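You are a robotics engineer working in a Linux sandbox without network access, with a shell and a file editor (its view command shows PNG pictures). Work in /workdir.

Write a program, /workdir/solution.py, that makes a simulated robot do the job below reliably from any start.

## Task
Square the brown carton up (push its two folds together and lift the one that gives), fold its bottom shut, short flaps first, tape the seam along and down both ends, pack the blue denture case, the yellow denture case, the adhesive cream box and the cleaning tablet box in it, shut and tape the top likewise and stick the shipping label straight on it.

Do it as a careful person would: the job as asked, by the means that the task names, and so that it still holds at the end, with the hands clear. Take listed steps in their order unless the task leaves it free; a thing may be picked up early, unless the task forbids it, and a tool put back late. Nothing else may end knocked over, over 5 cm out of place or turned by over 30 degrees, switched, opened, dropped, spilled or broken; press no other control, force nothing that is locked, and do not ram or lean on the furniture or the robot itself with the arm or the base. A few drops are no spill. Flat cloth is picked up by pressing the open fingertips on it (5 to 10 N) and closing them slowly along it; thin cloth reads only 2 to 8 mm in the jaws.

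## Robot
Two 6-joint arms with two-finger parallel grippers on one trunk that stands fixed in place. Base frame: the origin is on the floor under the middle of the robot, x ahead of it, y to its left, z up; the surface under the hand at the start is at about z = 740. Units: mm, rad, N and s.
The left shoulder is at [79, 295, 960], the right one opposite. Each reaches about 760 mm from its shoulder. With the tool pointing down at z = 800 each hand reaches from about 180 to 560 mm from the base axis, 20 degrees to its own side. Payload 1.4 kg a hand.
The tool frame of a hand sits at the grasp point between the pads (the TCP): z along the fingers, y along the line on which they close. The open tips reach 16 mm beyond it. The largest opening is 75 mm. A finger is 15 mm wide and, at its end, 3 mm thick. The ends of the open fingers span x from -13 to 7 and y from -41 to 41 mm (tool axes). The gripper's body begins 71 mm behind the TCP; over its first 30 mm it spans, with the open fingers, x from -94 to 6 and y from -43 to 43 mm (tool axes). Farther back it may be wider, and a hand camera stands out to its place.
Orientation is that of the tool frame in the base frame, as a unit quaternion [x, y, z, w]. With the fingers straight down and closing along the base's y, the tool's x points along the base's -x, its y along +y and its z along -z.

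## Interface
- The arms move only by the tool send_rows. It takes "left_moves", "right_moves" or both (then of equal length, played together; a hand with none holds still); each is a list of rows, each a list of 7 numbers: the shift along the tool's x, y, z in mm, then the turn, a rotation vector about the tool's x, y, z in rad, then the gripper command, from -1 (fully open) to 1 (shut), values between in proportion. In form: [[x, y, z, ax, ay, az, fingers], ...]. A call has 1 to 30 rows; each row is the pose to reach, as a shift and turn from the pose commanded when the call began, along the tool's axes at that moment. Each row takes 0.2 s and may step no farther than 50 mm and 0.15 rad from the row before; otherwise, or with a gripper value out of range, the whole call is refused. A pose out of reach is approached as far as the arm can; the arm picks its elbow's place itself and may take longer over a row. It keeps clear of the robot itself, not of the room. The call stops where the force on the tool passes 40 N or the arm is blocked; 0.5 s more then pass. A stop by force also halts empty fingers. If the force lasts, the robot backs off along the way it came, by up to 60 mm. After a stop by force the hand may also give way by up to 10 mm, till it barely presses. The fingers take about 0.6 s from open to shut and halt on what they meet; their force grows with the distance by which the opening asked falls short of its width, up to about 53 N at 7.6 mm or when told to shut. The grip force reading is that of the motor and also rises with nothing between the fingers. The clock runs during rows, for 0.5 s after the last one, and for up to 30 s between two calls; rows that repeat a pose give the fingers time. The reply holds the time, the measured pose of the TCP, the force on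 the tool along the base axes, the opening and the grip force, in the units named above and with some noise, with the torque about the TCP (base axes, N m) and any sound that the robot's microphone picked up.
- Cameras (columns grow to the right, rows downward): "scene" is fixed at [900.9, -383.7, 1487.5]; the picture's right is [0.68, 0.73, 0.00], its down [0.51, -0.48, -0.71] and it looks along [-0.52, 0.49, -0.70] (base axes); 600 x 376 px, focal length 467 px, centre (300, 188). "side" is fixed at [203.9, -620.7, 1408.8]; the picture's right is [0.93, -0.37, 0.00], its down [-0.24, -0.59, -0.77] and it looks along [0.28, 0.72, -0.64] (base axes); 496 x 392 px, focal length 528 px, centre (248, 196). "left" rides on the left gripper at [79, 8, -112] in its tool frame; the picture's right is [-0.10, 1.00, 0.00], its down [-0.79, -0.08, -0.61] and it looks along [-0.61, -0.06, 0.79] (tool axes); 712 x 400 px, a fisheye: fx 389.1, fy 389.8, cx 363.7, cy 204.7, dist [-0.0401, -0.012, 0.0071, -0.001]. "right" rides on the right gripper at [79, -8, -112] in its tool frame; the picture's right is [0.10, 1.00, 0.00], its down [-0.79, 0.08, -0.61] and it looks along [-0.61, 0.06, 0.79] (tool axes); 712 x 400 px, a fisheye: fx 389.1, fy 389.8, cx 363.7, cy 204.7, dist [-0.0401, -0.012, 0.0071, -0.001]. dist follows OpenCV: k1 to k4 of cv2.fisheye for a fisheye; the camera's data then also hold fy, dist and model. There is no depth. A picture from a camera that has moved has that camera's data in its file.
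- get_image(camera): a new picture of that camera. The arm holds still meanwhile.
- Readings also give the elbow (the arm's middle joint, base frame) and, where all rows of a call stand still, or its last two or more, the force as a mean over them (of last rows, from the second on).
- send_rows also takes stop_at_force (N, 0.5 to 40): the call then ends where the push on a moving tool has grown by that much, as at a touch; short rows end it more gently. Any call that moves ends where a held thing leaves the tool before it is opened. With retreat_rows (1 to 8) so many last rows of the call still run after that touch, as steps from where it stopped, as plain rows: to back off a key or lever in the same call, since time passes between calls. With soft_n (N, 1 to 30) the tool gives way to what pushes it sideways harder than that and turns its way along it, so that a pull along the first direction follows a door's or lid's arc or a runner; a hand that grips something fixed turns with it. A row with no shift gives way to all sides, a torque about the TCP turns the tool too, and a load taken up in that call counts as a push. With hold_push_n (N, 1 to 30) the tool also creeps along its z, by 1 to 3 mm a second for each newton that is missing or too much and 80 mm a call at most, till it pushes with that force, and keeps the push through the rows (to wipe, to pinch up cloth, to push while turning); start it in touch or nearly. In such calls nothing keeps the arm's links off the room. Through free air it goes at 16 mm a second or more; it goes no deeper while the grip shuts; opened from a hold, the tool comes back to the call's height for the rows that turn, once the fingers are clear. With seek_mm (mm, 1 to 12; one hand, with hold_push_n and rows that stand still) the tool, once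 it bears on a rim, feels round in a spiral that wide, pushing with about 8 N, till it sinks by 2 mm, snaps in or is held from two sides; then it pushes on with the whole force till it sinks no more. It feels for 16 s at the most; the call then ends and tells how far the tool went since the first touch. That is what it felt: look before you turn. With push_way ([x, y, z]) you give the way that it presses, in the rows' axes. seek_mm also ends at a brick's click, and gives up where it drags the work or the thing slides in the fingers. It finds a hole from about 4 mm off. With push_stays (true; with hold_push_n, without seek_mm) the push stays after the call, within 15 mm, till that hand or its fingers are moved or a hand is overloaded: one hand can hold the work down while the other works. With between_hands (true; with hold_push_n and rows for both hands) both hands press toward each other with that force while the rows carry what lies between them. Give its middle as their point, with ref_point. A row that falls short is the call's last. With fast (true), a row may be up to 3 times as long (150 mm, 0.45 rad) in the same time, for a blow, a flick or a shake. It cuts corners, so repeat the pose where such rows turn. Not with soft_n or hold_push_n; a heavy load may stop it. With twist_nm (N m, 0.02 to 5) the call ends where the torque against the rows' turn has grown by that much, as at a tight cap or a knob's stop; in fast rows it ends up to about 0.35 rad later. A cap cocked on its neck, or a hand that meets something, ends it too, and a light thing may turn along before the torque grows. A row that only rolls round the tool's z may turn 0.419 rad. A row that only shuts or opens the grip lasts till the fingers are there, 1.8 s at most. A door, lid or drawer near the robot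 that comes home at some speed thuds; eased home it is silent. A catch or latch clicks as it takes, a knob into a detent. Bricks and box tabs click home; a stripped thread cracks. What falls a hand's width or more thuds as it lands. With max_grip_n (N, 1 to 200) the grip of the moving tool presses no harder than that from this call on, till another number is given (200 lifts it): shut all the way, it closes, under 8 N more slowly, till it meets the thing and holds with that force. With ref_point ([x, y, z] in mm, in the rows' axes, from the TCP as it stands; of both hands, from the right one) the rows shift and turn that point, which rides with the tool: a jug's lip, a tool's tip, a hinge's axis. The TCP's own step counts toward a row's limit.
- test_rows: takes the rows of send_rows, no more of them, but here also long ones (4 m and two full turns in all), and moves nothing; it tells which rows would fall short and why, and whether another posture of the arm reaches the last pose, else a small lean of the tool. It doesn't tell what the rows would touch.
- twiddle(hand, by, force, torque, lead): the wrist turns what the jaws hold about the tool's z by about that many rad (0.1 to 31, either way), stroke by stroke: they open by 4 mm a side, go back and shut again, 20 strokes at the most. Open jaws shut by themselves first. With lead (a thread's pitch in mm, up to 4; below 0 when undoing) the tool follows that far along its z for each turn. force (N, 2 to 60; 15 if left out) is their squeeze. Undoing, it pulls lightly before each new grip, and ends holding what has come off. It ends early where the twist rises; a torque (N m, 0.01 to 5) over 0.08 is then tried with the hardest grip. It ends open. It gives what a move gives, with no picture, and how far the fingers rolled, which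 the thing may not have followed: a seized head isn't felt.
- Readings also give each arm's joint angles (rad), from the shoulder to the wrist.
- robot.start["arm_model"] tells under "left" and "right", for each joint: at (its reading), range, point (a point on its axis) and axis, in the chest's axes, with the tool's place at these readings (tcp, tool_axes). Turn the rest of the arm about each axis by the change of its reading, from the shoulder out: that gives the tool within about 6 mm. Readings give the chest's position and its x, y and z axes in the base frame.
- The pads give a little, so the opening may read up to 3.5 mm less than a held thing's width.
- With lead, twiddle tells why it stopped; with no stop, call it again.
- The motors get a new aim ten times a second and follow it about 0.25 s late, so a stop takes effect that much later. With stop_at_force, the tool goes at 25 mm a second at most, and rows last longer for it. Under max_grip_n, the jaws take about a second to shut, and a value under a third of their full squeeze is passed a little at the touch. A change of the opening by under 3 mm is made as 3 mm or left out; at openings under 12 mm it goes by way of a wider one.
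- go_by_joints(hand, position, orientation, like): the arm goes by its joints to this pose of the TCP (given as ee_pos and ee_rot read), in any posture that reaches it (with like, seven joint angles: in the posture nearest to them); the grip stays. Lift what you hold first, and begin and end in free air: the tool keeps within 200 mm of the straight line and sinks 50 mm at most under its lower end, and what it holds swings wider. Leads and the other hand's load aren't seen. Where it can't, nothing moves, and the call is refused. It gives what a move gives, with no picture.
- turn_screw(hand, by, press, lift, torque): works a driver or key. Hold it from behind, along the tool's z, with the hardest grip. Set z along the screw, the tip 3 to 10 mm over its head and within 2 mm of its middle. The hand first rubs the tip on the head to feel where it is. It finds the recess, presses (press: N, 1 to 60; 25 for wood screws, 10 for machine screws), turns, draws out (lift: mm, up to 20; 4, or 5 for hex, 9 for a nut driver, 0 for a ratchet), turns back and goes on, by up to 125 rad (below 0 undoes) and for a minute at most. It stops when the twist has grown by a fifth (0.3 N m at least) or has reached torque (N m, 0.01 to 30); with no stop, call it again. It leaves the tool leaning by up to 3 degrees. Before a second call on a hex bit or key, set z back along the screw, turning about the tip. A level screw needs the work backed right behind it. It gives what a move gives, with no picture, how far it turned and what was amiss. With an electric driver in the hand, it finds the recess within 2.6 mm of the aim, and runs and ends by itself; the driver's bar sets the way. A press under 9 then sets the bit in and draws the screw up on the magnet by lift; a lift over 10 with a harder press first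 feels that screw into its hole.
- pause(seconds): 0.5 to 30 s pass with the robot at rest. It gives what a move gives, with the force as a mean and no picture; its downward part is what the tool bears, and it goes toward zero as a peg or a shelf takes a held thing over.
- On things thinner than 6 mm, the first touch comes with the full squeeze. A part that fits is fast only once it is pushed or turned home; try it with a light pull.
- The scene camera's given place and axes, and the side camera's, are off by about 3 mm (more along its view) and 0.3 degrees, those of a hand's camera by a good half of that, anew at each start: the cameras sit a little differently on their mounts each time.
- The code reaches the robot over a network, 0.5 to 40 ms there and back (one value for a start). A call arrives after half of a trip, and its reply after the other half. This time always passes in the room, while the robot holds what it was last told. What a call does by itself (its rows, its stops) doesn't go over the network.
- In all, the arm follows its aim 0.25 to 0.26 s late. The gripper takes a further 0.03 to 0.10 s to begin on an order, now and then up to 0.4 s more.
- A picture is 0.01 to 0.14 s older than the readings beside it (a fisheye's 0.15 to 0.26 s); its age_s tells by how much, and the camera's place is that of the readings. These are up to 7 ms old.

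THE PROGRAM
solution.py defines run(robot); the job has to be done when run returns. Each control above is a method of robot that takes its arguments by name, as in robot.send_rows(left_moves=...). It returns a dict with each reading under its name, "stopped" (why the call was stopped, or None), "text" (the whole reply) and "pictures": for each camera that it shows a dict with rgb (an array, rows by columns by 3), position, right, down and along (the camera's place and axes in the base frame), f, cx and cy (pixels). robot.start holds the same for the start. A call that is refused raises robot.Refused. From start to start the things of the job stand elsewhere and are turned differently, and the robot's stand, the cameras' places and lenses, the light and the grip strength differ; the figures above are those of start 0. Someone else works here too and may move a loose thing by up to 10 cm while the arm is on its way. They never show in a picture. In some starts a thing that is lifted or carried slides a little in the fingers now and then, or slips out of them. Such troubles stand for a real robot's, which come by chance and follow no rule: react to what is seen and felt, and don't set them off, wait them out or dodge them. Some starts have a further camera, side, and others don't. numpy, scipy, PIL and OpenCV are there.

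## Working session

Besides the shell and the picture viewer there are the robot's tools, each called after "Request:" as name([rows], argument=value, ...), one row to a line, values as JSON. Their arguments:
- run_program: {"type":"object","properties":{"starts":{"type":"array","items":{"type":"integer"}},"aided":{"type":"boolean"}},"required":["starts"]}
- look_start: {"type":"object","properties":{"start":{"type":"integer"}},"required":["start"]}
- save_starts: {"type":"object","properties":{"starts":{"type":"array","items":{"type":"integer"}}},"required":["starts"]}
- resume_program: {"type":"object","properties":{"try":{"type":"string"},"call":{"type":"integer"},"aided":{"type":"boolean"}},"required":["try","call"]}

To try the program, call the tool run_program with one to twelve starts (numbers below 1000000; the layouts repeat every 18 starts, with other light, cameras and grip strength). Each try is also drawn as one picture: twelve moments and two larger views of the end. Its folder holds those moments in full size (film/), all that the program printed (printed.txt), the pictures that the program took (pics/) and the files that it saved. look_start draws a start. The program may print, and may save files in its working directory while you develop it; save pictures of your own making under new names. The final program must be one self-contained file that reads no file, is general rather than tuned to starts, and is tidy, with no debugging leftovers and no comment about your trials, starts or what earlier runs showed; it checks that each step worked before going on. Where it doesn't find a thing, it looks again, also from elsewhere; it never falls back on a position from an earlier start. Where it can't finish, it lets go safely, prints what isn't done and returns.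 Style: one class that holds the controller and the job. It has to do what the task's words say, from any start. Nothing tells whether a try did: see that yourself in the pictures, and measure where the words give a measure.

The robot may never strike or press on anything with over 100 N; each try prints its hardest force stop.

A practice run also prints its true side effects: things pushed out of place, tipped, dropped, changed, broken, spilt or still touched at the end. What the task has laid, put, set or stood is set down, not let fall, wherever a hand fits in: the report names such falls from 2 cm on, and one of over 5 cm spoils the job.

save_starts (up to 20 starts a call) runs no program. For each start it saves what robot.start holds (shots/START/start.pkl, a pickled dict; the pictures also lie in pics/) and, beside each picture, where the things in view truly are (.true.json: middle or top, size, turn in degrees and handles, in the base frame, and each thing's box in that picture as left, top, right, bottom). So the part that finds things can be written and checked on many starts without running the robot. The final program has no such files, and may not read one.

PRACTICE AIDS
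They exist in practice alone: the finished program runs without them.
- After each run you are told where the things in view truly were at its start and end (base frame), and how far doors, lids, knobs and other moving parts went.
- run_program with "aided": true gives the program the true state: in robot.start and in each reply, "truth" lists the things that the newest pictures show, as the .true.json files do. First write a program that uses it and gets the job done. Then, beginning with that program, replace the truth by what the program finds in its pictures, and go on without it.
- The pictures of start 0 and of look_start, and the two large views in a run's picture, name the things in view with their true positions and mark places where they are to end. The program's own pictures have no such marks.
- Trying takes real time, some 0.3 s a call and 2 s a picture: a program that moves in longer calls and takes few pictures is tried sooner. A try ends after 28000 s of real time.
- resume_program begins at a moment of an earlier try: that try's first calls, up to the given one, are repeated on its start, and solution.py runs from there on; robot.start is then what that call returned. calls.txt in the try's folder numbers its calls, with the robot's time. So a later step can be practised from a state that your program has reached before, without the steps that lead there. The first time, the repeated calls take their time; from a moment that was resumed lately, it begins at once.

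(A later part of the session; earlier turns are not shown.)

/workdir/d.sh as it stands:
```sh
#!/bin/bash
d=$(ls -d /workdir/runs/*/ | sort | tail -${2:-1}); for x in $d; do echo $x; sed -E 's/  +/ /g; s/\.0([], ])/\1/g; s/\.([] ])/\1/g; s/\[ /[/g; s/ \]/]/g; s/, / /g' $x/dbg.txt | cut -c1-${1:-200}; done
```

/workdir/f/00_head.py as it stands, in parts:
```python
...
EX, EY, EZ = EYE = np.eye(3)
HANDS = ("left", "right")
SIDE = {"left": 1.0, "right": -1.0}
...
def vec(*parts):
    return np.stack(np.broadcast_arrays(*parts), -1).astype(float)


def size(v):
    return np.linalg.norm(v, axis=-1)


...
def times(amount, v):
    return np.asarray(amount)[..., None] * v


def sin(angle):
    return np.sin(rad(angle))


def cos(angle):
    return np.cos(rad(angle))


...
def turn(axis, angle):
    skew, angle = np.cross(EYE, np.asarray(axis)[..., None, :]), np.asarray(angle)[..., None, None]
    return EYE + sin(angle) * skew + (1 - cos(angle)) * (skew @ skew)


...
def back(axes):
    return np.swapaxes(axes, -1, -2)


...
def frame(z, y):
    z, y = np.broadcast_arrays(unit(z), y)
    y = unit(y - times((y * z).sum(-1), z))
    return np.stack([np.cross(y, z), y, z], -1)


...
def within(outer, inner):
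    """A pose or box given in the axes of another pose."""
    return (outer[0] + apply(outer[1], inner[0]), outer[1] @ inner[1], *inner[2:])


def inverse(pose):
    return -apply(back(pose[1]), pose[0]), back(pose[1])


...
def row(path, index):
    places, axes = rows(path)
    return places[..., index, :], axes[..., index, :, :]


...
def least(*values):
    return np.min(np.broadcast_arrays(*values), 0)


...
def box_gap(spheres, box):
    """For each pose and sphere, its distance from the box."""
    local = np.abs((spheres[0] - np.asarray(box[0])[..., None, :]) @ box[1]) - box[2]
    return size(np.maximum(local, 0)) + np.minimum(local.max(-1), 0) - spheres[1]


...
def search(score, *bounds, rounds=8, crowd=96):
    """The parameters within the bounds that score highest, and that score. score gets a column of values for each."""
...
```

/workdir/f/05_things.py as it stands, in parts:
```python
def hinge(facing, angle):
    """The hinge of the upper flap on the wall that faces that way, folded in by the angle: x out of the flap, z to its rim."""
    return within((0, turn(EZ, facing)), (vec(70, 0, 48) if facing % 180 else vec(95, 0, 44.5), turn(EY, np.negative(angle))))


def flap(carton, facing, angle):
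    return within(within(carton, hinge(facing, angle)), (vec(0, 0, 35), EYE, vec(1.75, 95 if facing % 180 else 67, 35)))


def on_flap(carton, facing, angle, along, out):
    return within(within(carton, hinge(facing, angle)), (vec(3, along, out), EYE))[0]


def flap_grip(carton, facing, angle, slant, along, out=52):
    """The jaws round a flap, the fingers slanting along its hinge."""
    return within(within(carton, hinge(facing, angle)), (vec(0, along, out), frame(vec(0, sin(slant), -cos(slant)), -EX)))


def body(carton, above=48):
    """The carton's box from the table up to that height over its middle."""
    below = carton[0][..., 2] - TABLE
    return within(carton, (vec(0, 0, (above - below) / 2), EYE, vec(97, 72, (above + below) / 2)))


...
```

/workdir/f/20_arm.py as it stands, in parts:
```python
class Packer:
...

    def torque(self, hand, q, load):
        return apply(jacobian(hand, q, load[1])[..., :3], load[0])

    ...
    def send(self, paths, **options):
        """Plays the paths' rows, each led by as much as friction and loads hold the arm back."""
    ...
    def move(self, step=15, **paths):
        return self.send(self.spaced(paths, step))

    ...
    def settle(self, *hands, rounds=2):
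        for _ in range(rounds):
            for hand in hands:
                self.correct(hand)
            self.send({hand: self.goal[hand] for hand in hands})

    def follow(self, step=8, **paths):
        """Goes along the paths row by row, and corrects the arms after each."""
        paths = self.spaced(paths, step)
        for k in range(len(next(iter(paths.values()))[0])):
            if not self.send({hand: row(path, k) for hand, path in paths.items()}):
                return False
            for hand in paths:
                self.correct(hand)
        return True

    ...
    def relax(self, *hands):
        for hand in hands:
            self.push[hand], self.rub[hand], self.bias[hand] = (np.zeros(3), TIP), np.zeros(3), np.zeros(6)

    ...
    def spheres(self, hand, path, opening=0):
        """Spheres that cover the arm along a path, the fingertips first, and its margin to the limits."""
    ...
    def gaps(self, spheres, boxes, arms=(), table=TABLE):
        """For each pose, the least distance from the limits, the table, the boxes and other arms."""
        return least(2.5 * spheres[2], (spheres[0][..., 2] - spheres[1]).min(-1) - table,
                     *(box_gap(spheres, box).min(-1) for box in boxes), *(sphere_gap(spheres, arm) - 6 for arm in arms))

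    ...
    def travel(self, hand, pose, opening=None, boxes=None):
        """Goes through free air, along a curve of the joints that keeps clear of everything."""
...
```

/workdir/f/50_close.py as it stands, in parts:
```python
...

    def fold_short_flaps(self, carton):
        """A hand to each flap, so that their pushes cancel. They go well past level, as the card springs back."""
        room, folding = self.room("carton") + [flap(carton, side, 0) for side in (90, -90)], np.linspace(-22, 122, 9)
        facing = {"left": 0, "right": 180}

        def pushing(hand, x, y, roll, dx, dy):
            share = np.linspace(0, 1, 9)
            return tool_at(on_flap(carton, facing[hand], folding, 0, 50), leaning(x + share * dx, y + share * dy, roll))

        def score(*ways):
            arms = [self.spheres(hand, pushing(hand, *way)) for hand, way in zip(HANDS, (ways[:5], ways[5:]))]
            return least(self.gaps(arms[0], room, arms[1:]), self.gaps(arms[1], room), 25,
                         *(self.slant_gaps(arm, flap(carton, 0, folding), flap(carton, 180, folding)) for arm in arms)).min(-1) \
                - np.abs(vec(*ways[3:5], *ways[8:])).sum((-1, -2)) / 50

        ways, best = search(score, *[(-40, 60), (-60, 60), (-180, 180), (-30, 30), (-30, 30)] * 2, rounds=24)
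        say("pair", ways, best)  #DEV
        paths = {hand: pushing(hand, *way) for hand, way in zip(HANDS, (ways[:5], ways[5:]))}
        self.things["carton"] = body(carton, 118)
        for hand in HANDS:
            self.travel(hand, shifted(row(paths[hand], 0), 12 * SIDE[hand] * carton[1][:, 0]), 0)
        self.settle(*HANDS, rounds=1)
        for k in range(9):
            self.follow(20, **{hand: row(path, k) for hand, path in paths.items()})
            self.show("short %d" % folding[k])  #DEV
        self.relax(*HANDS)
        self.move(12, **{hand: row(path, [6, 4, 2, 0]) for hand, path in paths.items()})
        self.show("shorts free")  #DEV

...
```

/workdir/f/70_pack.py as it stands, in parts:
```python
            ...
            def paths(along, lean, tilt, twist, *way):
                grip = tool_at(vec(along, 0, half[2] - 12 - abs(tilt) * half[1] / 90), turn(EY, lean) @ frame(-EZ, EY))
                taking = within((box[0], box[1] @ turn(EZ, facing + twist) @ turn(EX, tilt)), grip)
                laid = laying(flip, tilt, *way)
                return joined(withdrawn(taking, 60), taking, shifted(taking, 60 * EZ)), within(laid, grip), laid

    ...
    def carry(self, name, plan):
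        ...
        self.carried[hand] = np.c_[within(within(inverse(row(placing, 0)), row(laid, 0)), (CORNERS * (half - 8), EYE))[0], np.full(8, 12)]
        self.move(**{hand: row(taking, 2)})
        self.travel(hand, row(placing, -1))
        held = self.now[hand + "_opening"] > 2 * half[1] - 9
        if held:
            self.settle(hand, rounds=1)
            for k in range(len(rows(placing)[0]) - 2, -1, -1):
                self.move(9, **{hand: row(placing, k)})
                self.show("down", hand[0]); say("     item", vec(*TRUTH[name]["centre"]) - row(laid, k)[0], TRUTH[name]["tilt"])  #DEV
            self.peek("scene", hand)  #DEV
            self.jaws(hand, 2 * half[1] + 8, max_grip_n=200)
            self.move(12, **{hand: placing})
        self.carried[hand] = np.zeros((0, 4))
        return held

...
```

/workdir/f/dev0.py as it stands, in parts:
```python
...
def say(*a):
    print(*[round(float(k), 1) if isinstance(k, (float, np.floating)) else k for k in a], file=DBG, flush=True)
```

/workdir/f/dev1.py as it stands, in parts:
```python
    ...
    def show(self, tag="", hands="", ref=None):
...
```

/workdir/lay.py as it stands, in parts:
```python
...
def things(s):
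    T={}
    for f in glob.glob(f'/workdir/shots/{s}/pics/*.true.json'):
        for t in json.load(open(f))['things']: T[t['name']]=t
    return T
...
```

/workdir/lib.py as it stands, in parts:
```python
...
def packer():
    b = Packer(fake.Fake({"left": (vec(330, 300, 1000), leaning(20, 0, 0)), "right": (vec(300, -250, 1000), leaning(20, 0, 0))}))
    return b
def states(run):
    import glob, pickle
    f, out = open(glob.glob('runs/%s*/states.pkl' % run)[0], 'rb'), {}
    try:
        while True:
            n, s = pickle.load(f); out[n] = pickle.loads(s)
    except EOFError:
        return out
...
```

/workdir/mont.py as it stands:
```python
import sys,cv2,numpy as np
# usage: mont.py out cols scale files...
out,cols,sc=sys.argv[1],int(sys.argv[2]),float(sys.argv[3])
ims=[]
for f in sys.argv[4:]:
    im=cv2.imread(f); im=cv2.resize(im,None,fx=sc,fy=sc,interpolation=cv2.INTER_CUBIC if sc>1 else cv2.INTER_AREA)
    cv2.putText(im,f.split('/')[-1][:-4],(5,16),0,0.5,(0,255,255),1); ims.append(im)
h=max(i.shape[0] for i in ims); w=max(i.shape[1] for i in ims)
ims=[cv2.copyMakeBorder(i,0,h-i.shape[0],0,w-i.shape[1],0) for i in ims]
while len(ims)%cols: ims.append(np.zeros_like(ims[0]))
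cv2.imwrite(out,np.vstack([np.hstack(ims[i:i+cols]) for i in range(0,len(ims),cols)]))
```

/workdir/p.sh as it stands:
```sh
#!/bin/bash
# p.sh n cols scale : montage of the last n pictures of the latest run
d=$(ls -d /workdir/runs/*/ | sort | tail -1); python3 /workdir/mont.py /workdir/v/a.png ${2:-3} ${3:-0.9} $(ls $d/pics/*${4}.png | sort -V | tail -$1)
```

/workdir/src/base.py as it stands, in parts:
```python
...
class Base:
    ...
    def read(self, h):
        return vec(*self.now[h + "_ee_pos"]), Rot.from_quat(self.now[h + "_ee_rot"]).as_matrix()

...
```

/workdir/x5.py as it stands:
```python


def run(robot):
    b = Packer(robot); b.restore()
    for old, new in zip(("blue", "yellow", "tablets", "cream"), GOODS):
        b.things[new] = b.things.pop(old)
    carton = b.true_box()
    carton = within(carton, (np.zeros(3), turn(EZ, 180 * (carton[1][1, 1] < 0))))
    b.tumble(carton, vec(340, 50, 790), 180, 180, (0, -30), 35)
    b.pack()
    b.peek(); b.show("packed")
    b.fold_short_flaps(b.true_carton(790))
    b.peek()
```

```bash
cd /workdir && ./d.sh 200 | sed -E 's/ [a-zA-Z]bf=(90|89)//g; s/ lw=87//'; ./p.sh 12 4 0.7
```

```text
/workdir/runs/068_start5/
tumble [40 47.4 190 43 172.2] 26.0
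  461 180 [742 838] [0.6 -7.8 0.6] [-0.8 7.2 1]
  462 180 [749 847] [1.2 -7.4 0.9] [-1.9 7.1 1.1]
  463 180 [749 846] [2 -8.1 -0.1] [-2.6 7 0.8]
  464 180 [748 844] [2.4 -7.9 -0.5] [-3.3 6.7 0.6]
  465 180 [749 846] [3.4 -7.4 -0.2] [-3.6 7.3 0.1]
  466 180 [749 846] [4 -7.1 -0.6] [-4.2 6.8 -0.2]
  467 180 [742 838] [4.9 -7.2 -0.5] [-5.1 6 -0.1]
blue denture case [283.8 -12.5 -32] 0 59 carton [339.6 49.1 790] 39.0
plan (np.float64(1.540705295693293) 'left')
477 at blue denture case btf=8 [337 47 748] 39 t90 |l [5.2 0.2 5.2] e [-1.3 0.9 0.1] 0.2 F [0.2 -0.6 1]
width 58.3 13.6
482 down btf=8 [337 47 748] 39 t90 |l [358.1 93.6 927] e [0.5 0.5 0.6] 0.3 F [-0.7 0.3 1.7]
 item [1.1 1 0.4] 17
483 down btf=8 [337 47 748] 39 t90 |l [361.5 92.7 889.9] e [-0.2 1.2 -1] 0.2 F [-1.4 0.5 2.6]
 item [0.8 1.6 -1.2] 19
484 down btf=8 [337 47 748] 39 t90 |l [365.8 89.7 854.9] e [-0.1 -0.1 -1] 0.4 F [-0.8 0.4 2]
 item [0.6 1.1 -1.2] 21
485 down btf=8 [337 47 748] 39 t90 |l [370.6 88.8 820.1] e [0.5 0.6 -1.1] 0.2 F [-1.1 0.2 1.7]
 item [1.3 2.7 -0.5] 23
486 down btf=8 Ftf=5 [337 47 748] 39 t90 |l [381.7 81.4 797.9] e [7.5 -5.1 11.5] 2.4 F [2 -0.9 -4.2]
 item [9 -2.8 12.1] 26
blue denture case [61.6 -8.8 -25] 0 88 carton [339.6 48.1 790] 39.0
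yellow denture case [200.9 -116.5 -32] 0 -28 carton [339.6 48.1 790] 39.0
plan (np.float64(-2.9659873999196433) 'left')
499 at yellow denture case btf=8 [337 46 748] 39 t90 |l [11.5 -2.8 6.4] e [3.3 -1.7 2.4] 0.9 F [-0.8 0.7 0.1]
width 62.3 9.8
504 down btf=8 [337 46 748] 39 t90 |l [349.9 74 926.2] e [1.6 4.2 0.5] 0.5 F [-0.6 0 1.6]
 item [3.9 6.1 2.4] 7
505 down btf=8 [337 46 748] 39 t90 |l [348.3 59.3 889.6] e [1.5 3.3 -0.7] 0.4 F [-0.8 0.5 2.4]
 item [3.4 5.1 1.8] 8
506 down btf=8 [337 46 748] 39 t90 |l [346 45.1 854.9] e [0.8 3.1 -0] 0.4 F [-0.7 0.5 2.3]
 item [1.9 5.1 2.2] 10
507 down btf=8 [337 46 748] 39 t90 |l [345.3 31.9 819.3] e [1.7 3.8 -0.1] 0.4 F [-0.8 0.4 2.1]
 item [3.4 6.1 1.6] 11
508 down btf=8 [337 46 748] 39 t90 |l [343.5 15.9 790] e [1.5 1.7 6] 0.5 F [0.5 -0.9 -1.6]
 item [2.9 4.1 8] 13
yellow denture case [-22.1 -31.1 -25] 5 7 carton [339.6 48.1 790] 39.0
cleaning tablet box [131.7 -208.4 -33] 0 39 carton [339.6 48.1 790] 39.0
plan (np.float64(-0.4716497566386648) 'right')
522 at cleaning tablet box btf=8 [337 46 748] 39 t90 |r [-0.3 1.4 4.1] e [-0.7 1.8 0.5] 0.5 F [0.5 -0.6 0.3]
width 46.9 8.3
527 down btf=8 [337 46 748] 39 t90 |r [328.8 49.4 919.3] e [0.5 -1.3 -6] 1 F [0.2 -0.6 2.2]
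 item [-1.8 0.9 -7.6] 18
528 down btf=8 [337 46 748] 39 t90 |r [321.3 50.9 883.3] e [1 -1.4 -6.5] 1.5 F [0.4 -0.2 1.7]
 item [0.2 0.3 -7.2] 19
529 down btf=8 [337 46 748] 39 t90 |r [316 53.4 855.4] e [3.6 -0.4 1.1] 0.4 F [0.3 0.2 0.2]
 item [3.2 1.6 0.2] 20
530 down btf=8 [337 46 748] 39 t90 |r [309.4 52.6 819.4] e [4.9 -2.8 0.4] 0.4 F [-0.1 0.1 0.4]
 item [4.2 -1 -0.4] 22
531 down btf=8 [337 46 748] 39 t90 |r [300.9 55.6 787.7] e [4.4 -1.3 4.2] 0.4 F [0.4 1 -1.5]
 item [3.2 0.3 3] 23
cleaning tablet box [-26.3 43.1 -26] 6 3 carton [339.6 48.1 790] 39.0
adhesive cream box [-117.3 -186.9 -38] 0 -75 carton [339.6 48.1 790] 39.0
plan (np.float64(11.463835455983928) 'right')
544 at adhesive cream box btf=8 [337 46 748] 39 t90 |r [-1 -0.1 -0.7] e [-1.3 -0.1 -0.7] 0.3 F [0.6 0.3 1.9]
width 29.1 10.8
549 down btf=8 [337 46 748] 39 t90 |r [329.5 42.8 918.5] e [0.1 1.8 -0.6] 0.2 F [0.2 0 0.1]
 item [-0.2 2.8 -0.1] 9
550 down btf=8 [337 46 748] 39 t90 |r [328.9 43.2 889.6] e [-1.5 1.8 -1.4] 0.3 F [0.1 -0.4 1.5]
 item [-1.2 2.3 -0.1] 9
551 down btf=8 [337 46 748] 39 t90 |r [330.6 42.8 861.7] e [-0.9 0.9 -1.2] 0.3 F [0 -0.4 1.6]
 item [-1.3 1.9 0] 9
552 down btf=8 [337 46 748] 39 t90 |r [332.8 43.6 835.5] e [0.3 1.3 0.6] 0.2 F [-0 -0.1 1]
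 item [-1.3 2.4 2.1] 9
553 down btf=8 [337 46 748] 39 t90 |r [331.4 44.2 805.2] e [-2.1 1.4 -1.5] 0.5 F [-0.1 -0.5 2.3]
 item [-1.3 2 -0.8] 9
adhesive cream box [-4.6 7 3] 5 -86.4 carton [340 47.5 790] 39.4
561 packed btf=8 t90
pair [-21.5 -25.3 -114.8 2.2 -2.2 24.8 20.8 66.4 -4.5 7.8] 14.3
567 short -22 btf=8 t90
568 short -4 btf=8 ltf=2 t90
569 short 14 btf=8 ltf=2 rtf=2 t90
570 short 32 btf=8 ltf=2 rtf=2 t90
TEXT 571 stopped in row 1 (right hand): the force on the tool passed its limit at 46 N (the readings are from after the stop); the commanded pose is now the measured one
573 short 50 btf=8 ltf=2 rtf=1 t90
TEXT 576 stopped in row 1 (right hand): the force on the tool passed its limit at 49 N (the readings are from after the stop); the commanded pose is now the measured one
578 short 68 btf=8 ltf=1 rtf=1 t90
TEXT 581 stopped in row 1 (right hand): the force on the tool passed its limit at 49 N (the readings are from after the stop); the commanded pose is now the measured one
583 short 86 btf=8 t90
TEXT 586 stopped in row 2 (right hand): the force on the tool passed its limit at 54 N (the readings are from after the stop); the commanded pose is now the measured one
588 short 104 btf=8 t90
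TEXT 591 stopped in row 2 (right hand): the force on the tool passed its limit at 53 N (the readings are from after the stop); the commanded pose is now the measured one
593 short 122 btf=8 t90
TEXT 594 stopped in row 8 (right hand): the force on the tool passed its limit at 44 N (the readings are from after the stop); the commanded pose is now the measured one
596 shorts free btf=8 t90
```

View /workdir/v/a.png

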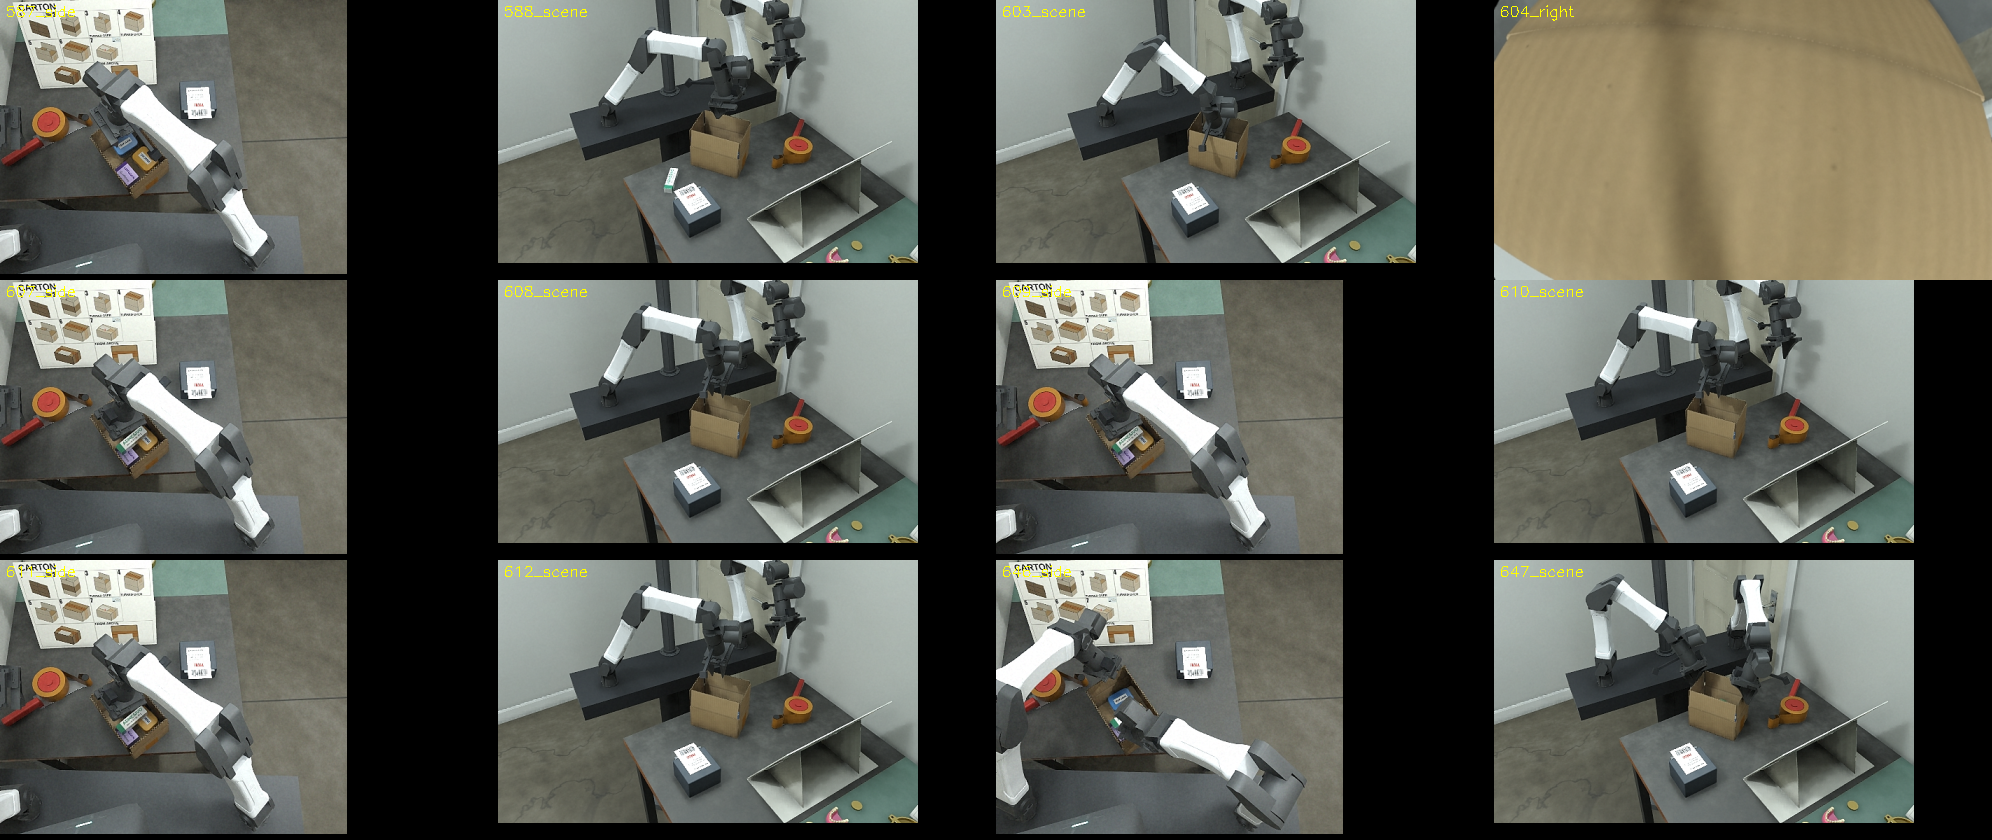

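```bash
cd /workdir
python3 - <<'E'
s=open('/workdir/f/05_things.py').read()
s=s.replace('''def flap_grip(carton, facing, angle, slant, along, out=52):
    """The jaws round a flap, the fingers slanting along its hinge."""
    return within(within(carton, hinge(facing, angle)), (vec(0, along, out), frame(vec(0, sin(slant), -cos(slant)), -EX)))''','''def flap_grip(carton, facing, angle, slant, along, out=52, side=-1):
    """The jaws round a flap, the fingers slanting along its hinge. side tells which way round they are."""
    return within(within(carton, hinge(facing, angle)), (vec(0, along, out), frame(vec(0, sin(slant), -cos(slant)), times(np.sign(side), EX))))''')
open('/workdir/f/05_things.py','w').write(s)
s=open('/workdir/f/50_close.py').read()
s=s.replace('''    def fold_short_flaps(''','''    def spread_long_flaps(self, carton):
        """Bends both long flaps outward, so that they are out of the short ones' way."""
        room = self.room("carton") + [flap(carton, end, 0) for end in (0, 180)]

        def gripping(hand, slant, along, side, angle=vec(0, 0, -32, -14), out=vec(105, 52, 52, 105)):
            return flap_grip(carton, 90 * SIDE[hand], angle, slant, along, out, side)

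        def score(*ways):
            arms = [self.spheres(hand, gripping(hand, *way), 36) for hand, way in zip(HANDS, (ways[:3], ways[3:]))]
            return least(self.gaps(arms[0], room, arms[1:]), self.gaps(arms[1], room), 20).min(-1) - np.abs(vec(*ways)).sum((-1, -2)) / 40

        ways, best = search(score, *[(-50, 50), (-50, 50), (-1, 1)] * 2, rounds=12)
        say("spread", ways, best)  #DEV
        ways = dict(zip(HANDS, (ways[:3], ways[3:])))

        def hands(angle, out=52):
            return {hand: gripping(hand, *way, angle, out) for hand, way in ways.items()}

        self.things["carton"] = body(carton, 118)
        for hand, pose in hands(0, 105).items():
            self.travel(hand, pose, 45)
        self.settle(*HANDS, rounds=1)
        self.move(8, **hands(0))
        self.opening.update(left=8, right=8)
        self.move(**hands(np.zeros(3)))
        self.follow(20, **hands(-36))
        self.show("spread", "lr", carton)  #DEV
        self.relax(*HANDS)
        self.move(**hands(-14))
        self.opening.update(left=30, right=30)
        self.move(**hands(-14, vec(52, 52, 52, 110)))
        self.show("spread")  #DEV

    def fold_short_flaps(''')
s=s.replace('''            self.follow(20, **{hand: row(path, k) for hand, path in paths.items()})
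            self.show("short %d" % folding[k])  #DEV
        self.relax(*HANDS)
        self.move(12, **{hand: row(path, [6, 4, 2, 0]) for hand, path in paths.items()})''','''            if not self.follow(20, **{hand: row(path, k) for hand, path in paths.items()}):
                break
            self.show("short %d" % folding[k], "lr", carton)  #DEV
        self.relax(*HANDS)
        self.move(20, **{hand: row(path, slice(k, None, -1)) for hand, path in paths.items()})''')
open('/workdir/f/50_close.py','w').write(s)
s=open('/workdir/f/20_arm.py').read()
s=s.replace('''        """Goes along the paths row by row, and corrects the arms after each."""''','''        """Goes along the paths row by row, and corrects the arms after each. It ends where one is held back."""''')
s=s.replace('''            if not self.send({hand: row(path, k) for hand, path in paths.items()}):
                return False''','''            if not self.send({hand: row(path, k) for hand, path in paths.items()}) or max(map(self.behind, paths)) > 25:
                say("BLOCKED", self.calls, *map(self.behind, paths))  #DEV
                return False''')
s=s.replace('''    def torque(self''','''    def behind(self, hand):
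        return size(self.pose(hand)[0] - self.goal[hand][0])

    def torque(self''')
open('/workdir/f/20_arm.py','w').write(s)
E
sed -i 's/^    b.pack()/    b.spread_long_flaps(b.true_carton(790))\n    b.pack()/' x5.py; sed -i 's/^                self.show("down", hand\[0\]); say(/                k or self.show("down", hand[0]) or say(/' f/70_pack.py; ./m.sh x5.py 067 452 && echo ok
```

```text
ok
```

Request:
resume_program(try="067_start5", call=452, aided=true)

```text
start 5: the program ran to its end; ended at 739 s after 143 calls; force stops 0; side effects: pk carton right top is still touched; picture: runs/069_start5/film.png
truly, at the start (base frame, mm): blue denture case middle [568.0, 219.0, 758.0], turned -82.0 degrees; brown carton inside top [348.0, 178.0, 813.0], turned -86.0 degrees; yellow denture case middle [569.0, 84.0, 758.0], turned 11.0 degrees; adhesive cream box middle [366.0, -171.0, 752.0], turned 144.0 degrees; cleaning tablet box middle [573.0, -31.0, 757.0], turned -102.0 degrees; shipping label middle [530.0, -160.0, 815.0], turned -86.0 degrees; brown carton left bottom flap middle [308.0, 200.0, 748.0], turned to 0.0 degrees (shut 90.0, open 0.0); brown carton left wall middle [388.0, 206.0, 748.0], turned to 2.0 degrees (shut 90.0, open 0.0); brown carton front bottom flap middle [306.0, 175.0, 742.0], turned to 0.0 degrees (shut 90.0, open 0.0); brown carton left top flap middle [468.0, 211.0, 748.0], turned to 0.0 degrees (shut 90.0, open 0.0); brown carton front top flap middle [474.0, 187.0, 742.0], turned to 0.0 degrees (shut 90.0, open 0.0); brown carton back bottom flap middle [316.0, 35.0, 751.0], turned to 0.0 degrees (shut 90.0, open 0.0); brown carton back wall middle [400.0, 41.0, 751.0], turned to 178.0 degrees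 (shut 90.0, open 0.0); red tape gun middle [418.0, 395.0, 769.0], turned 9.0 degrees; brown carton right bottom flap middle [322.0, 10.0, 744.0], turned to -0.0 degrees (shut 90.0, open 0.0); brown carton right wall middle [402.0, 16.0, 744.0], turned to 2.0 degrees (shut 90.0, open 0.0)
truly, at the end (base frame, mm): brown carton middle [358.0, 148.0, 790.0], turned 33.0 degrees; blue denture case middle [460.0, 111.0, 765.0], turned 117.0 degrees; yellow denture case middle [397.0, 55.0, 765.0], turned 40.0 degrees; adhesive cream box middle [393.0, 97.0, 793.0], turned -57.0 degrees; cleaning tablet box middle [355.0, 107.0, 764.0], turned -140.0 degrees; shipping label middle [530.0, -160.0, 815.0], turned -86.0 degrees; brown carton right top flap middle [464.0, 130.0, 862.0], turned to 38.1 degrees (shut 90.0, open 0.0); brown carton front top flap middle [355.0, 154.0, 873.0], turned to -10.5 degrees (shut 90.0, open 0.0); brown carton back top flap middle [445.0, 27.0, 873.0], turned to -9.5 degrees (shut 90.0, open 0.0); brown carton right wall middle [481.0, 143.0, 790.0], turned to 87.3 degrees (shut 90.0, open 0.0); brown carton left top flap middle [337.0, 50.0, 862.0], turned to 37.6 degrees (shut 90.0, open 0.0); brown carton left wall middle [319.0, 37.0, 790.0], turned to 87.3 degrees (shut 90.0, open 0.0); brown carton back wall middle [442.0, 32.0, 790.0], turned to 92.7 degrees (shut 90.0, open 0.0); brown carton right bottom flap middle [452.0, 122.0, 746.0], turned to 89.8 degrees (shut 90.0, open 0.0); brown carton front bottom flap middle [378.0, 119.0, 742.0], turned to 90.1 degrees (shut 90.0, open 0.0); brown carton back bottom flap middle [423.0, 62.0, 742.0], turned to 90.1 degrees (shut 90.0, open 0.0)
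truly, parts that move: brown carton left bottom flap turns from 90 (shut) to 0 (open) degrees: 0 at the start, 0 to 89.9 on the way, 89.8 at the end; brown carton left wall turns from 90 (shut) to 0 (open) degrees: 2 at the start, 2 to 87.3 on the way, 87.3 at the end; brown carton front bottom flap turns from 90 (shut) to 0 (open) degrees: 0 at the start, 0 to 90.2 on the way, 90.1 at the end; brown carton left top flap turns from 90 (shut) to 0 (open) degrees: 0 at the start, -0.4 to 75.9 on the way, 37.6 at the end; brown carton front top flap turns from 90 (shut) to 0 (open) degrees: 0 at the start, -27.9 to 1 on the way, -10.5 at the end; brown carton back bottom flap turns from 90 (shut) to 0 (open) degrees: 0 at the start, 0 to 90.2 on the way, 90.1 at the end; brown carton back wall turns from 90 (shut) to 0 (open) degrees: 178 at the start, 92.7 to 178 on the way, 92.7 at the end; brown carton right bottom flap turns from 90 (shut) to 0 (open) degrees: -0 at the start, -0 to 89.9 on the way, 89.8 at the end
```

```bash
cd /workdir && ./d.sh 200 | sed -E 's/ [a-zA-Z]bf=(90|89)//g; s/ lw=87//' | tail -n +10
```

```text
spread [9.5 -0 0.6 24 -1.1 -0.2] 19.1
482 spread btf=-26 Ftf=-27 [338 49 748] 38 t90 |l [-1.2 88.3 80] e [1.4 -2.9 2.7] 1 F [-0.3 1.5 -2.6] |r [7.5 -88 82.9] e [2.1 4 4.7] 1.1 F [-0.5 -2.2 -3.8]
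TEXT 483 stopped in row 3 (right hand): the held thing left the tool; the commanded pose is now the measured one
486 spread btf=-9 Ftf=-10 [339 50 748] 38 t90
blue denture case [280.6 -8.6 -32] 0 60 carton [341.6 52 790] 38.0
plan (np.float64(1.5407052956932894) 'left')
494 at blue denture case btf=-9 [339 50 748] 38 t90 |l [6.1 -1.9 4.5] e [-0.4 -1.3 -0.6] 0.2 F [0 -0.8 3]
width 58.7 7.5
503 down btf=-9 Ftf=-4 [339 50 748] 38 t90 |l [385.8 81.7 805.4] e [8.9 -7.2 19] 3.2 F [5.4 -2.4 -8.9]
 item [11.4 -5 21.1] 27
TEXT 506 left hand out of reach approached as far as the arm can: row 1 (row 1: the arm can't take that pose from this posture; short by 0 mm and 0.052 rad)
blue denture case [60.6 -15.7 -25] 0 84 carton [341.6 52 790] 38.0
yellow denture case [198.9 -114.8 -32] 0 -27 carton [341.6 52 790] 38.0
plan (np.float64(-6.037889447931207) 'left')
517 at yellow denture case btf=-9 [339 50 748] 38 t90 |l [8.8 -0.8 2.5] e [1 0 -1.6] 0.3 F [-0.2 0.3 -0.4]
width 61.6 13.4
526 down btf=-9 [339 50 748] 38 t90 |l [342.8 18.4 788.1] e [-0.3 0.8 3.6] 0.2 F [-0.3 0.1 0.9]
 item [2.6 5.1 6] 8
yellow denture case [-22 -27.2 -25] 5 7 carton [341.6 52 790] 38.0
cleaning tablet box [131.2 -207.9 -33] 0 40 carton [341.6 52 790] 38.0
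plan (np.float64(-0.2964975483173693) 'right')
540 at cleaning tablet box btf=-9 Ftf=-7 [339 50 748] 38 t90 |r [-0.2 1.5 4.4] e [-2.2 2.1 0.8] 0.4 F [0 -0.1 -0.6]
width 45.4 8.2
549 down Ftf=-7 [339 50 748] 38 t90 |r [297.8 59.7 785.9] e [0.3 -0.9 2.2] 0.3 F [0.2 0.6 -0.5]
 item [0 -1.4 6] 22
cleaning tablet box [-31.5 38.6 -26] 0 4 carton [341.6 52 790] 38.0
adhesive cream box [-118.1 -190.8 -38] 0 -74 carton [341.6 52 790] 38.0
plan (np.float64(11.480911745365226) 'right')
562 at adhesive cream box btf=-9 [339 50 748] 38 t90 |r [0.1 0.3 -0.6] e [0.1 0.3 -0.6] 0.3 F [0.1 0.1 1.5]
width 29.1 11.6
571 down btf=-9 Ftf=-7 [339 50 748] 38 t90 |r [333.8 51.1 811.3] e [-1.5 4 3.8] 0.5 F [0.2 0.2 -0.1]
 item [-2.3 4.9 5.5] 10
adhesive cream box [-2.3 9.4 3] 5 -90 carton [341.6 52 790] 38.0
579 packed btf=-9 Ftf=-7 [339 50 748] 38 t90
pair [-24.3 -25.5 -129 1.1 -6.2 15.2 6.4 149 -5.2 3.8] -9.5
585 short -22 btf=-9 Ftf=-7 [339 50 748] 38 t90 |l [116.8 -1.7 85.1] e [0.3 -1.7 -4.6] 0.3 F [-0.6 1.5 1.8] |r [-118.3 0.5 88.6] e [-1.8 0.5 -1.2] 0.4 F [-0.7 0.1 1]
586 short -4 btf=-9 Ftf=-7 rtf=3 [338 50 748] 38 t90 |l [99.4 8.3 96.8] e [-2.1 8.3 2.7] 1.6 F [-0.7 0.1 -0.2] |r [-102.6 0.6 94.5] e [-1.1 0.6 0.3] 0.2 F [0 -0.1 0.3]
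587 short 14 btf=-9 Ftf=-7 ltf=9 rtf=9 [338 50 748] 38 t90 |l [94.1 2 93.6] e [8.3 2 -0.2] 1.3 F [-2.3 -0.3 -1.1] |r [-95.5 -0.7 91.4] e [-9.7 -0.7 -2.3] 1.9 F [2.4 -0.6 -2.
588 short 32 btf=-9 Ftf=-7 ltf=25 rtf=20 [338 50 748] 38 t90 |l [84 0.1 89.6] e [13 0.1 1.1] 2.8 F [-4.5 -0.5 -1.8] |r [-82.1 -1.6 85.9] e [-11.1 -1.6 -2.6] 2.6 F [3.5 -0.7 
589 short 50 btf=-9 Ftf=-7 ltf=47 rtf=47 [338 50 748] 38 t90 |l [63.3 -1.2 77.6] e [4.7 -1.2 -1.3] 1.5 F [-4.9 0.2 -0.6] |r [-67.6 -1.3 76] e [-9 -1.3 -2.9] 1.7 F [4.7 -0.9 
590 short 68 btf=-9 Ftf=-7 ltf=68 rtf=62 [338 49 748] 38 t90 |l [51.5 -1.2 71.1] e [1.8 -1.2 5.1] 0.7 F [-5.3 -0.3 -2.7] |r [-49.1 -2.2 65.3] e [0.7 -2.2 -0.7] 0.4 F [3.4 -0
591 short 86 btf=-9 Ftf=-8 ltf=71 rtf=83 [338 49 748] 38 t90 |l [32.8 0.3 57] e [-12.5 0.3 6] 2.3 F [-3 0.3 -2] |r [-40.9 1.2 63.7] e [4.5 1.2 12.8] 1.6 F [5.6 -0.6 -4.2]
BLOCKED 592 18.4 38.8
593 shorts free btf=-9 Ftf=-10 ltf=37 rtf=38 t90
```

```bash
cd /workdir && cat > t_x.py <<'E'
from lib import *
for run, call, hand, carton, angs in (("068", 486, "left", (339.6, 48.1, 39), (0, 5, 0, 8)), ("069", 503, "left", (341.6, 52, 38), (0, -4, 0, -9)), ("068", 508, "left", (339.6, 48.1, 39), (0, 0, 0, 8)), ("068", 531, "right", (339.6, 48.1, 39), (0, 0, 0, 8)), ("069", 591, "right", (341.6, 52, 38), (71, -8, 83, -9))):
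    b = packer(); st = states(run)[call]; vars(b).update(st); b.now = {**st["was"], "text": ""}
    C = vec(*carton[:2], 790), turn(EZ, carton[2]); pose = b.pose(hand)
    sp = b.spheres(hand, pose, b.now[hand + "_opening"])
    for facing, a in zip((0, 90, 180, 270), angs):
        g = box_gap(sp, flap(C, facing, a))[0]; k = g.argmin()
        rim = [within(inverse(pose), (on_flap(C, facing, a, al, 70), EYE))[0] for al in (-70, 0, 70)]
        print(run, call, facing, "gap %.1f" % g[k], within(inverse(pose), (sp[0][0, k], EYE))[0].round(), "rim", *np.round(rim))
E
python3 t_x.py; python3 mont.py v/a.png 2 1.4 $(ls runs/069*/pics/*scene.png | sort -V | tail -22 | sed -n '4,5p'); ls runs/069*/pics | tail -50 | tr '\n' ' '
```

```text
068 486 0 gap 6.5 [ -7.  43. -50.] rim [-107.   74.  -17.] [-48.  78. -54.] [ 11.  81. -92.]
068 486 90 gap 2.6 [ -44.   -0. -115.] rim [   2.   56. -102.] [  -8.  -10. -123.] [ -18.  -76. -145.]
068 486 180 gap 57.8 [-84. -43. -63.] rim [ -18. -103. -153.] [ -77. -106. -115.] [-136. -110.  -78.]
068 486 270 gap 17.7 [-84. -43. -63.] rim [-128.  -82.  -75.] [-118.  -16.  -53.] [-107.   50.  -31.]
069 503 0 gap 7.7 [ -7.  43. -50.] rim [-100.   74.  -10.] [-42.  77. -49.] [ 17.  80. -87.]
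069 503 90 gap -1.9 [   5.    0. -128.] rim [  17.   55. -102.] [   6.  -10. -125.] [  -5.  -76. -147.]
069 503 180 gap 55.7 [-84. -43. -63.] rim [ -14. -103. -149.] [ -73. -106. -111.] [-131. -110.  -73.]
069 503 270 gap 20.5 [-37.  21.  25.] rim [-139.  -83.  -58.] [-129.  -18.  -36.] [-118.   48.  -13.]
068 508 0 gap 27.4 [-84. -45. -63.] rim [-128.  -78.  -60.] [-132.  -12.  -82.] [-137.   55. -103.]
068 508 90 gap 11.1 [-84.  45. -63.] rim [-110.   57. -112.] [ -41.   58. -123.] [  28.   59. -134.]
068 508 180 gap 3.6 [  63.    0. -128.] rim [  57.   58. -134.] [  61.   -9. -113.] [ 66. -75. -91.]
068 508 270 gap 0.5 [ -7. -45. -50.] rim [ 37. -70. -92.] [-32. -71. -81.] [-101.  -72.  -69.]
068 531 0 gap 38.3 [-84.  37. -63.] rim [-149.  -60.  -98.] [-144.    7.  -79.] [-139.   74.  -60.]
068 531 90 gap 6.7 [ -7.  37. -50.] rim [-111.   77.  -68.] [-43.  75. -81.] [ 26.  74. -94.]
068 531 180 gap 2.6 [  50.    0. -128.] rim [ 54.  69. -97.] [  48.    2. -116.] [  43.  -65. -135.]
068 531 270 gap 17.9 [-83. -32. -77.] rim [  15.  -57. -131.] [ -53.  -56. -118.] [-122.  -54. -104.]
069 591 0 gap 64.5 [ 5. -2. 14.] rim [ 92. -39.  29.] [ 27. -64.  29.] [-39. -90.  30.]
069 591 90 gap 3.0 [-84.  14. -63.] rim [ -32. -143.   -4.] [-56. -80. -23.] [-81. -17. -43.]
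069 591 180 gap 10.3 [-3.  2. 14.] rim [-59. -36.  28.] [  6. -11.  28.] [71. 15. 27.]
069 591 270 gap 64.2 [ 5.  2. 14.] rim [ 74.  43. -44.] [ 99. -19. -24.] [123. -82.  -5.]
560_scene.json 560_scene.png 561_side.json 561_side.png 562_scene.json 562_scene.png 577_scene.json 577_scene.png 578_left.json 578_left.png 581_side.json 581_side.png 582_scene.json 582_scene.png 583_side.json 583_side.png 584_scene.json 584_scene.png 600_scene.json 600_scene.png 601_right.json 601_right.png 604_side.json 604_side.png 605_scene.json 605_scene.png 606_side.json 606_side.png 607_scene.json 607_scene.png 622_scene.json 622_scene.png 623_right.json 623_right.png 626_side.json 626_side.png 627_scene.json 627_scene.png 628_side.json 628_side.png 629_scene.json 629_scene.png 630_side.json 630_side.png 631_scene.json 631_scene.png 644_side.json 644_side.png 645_scene.json 645_scene.png 
```

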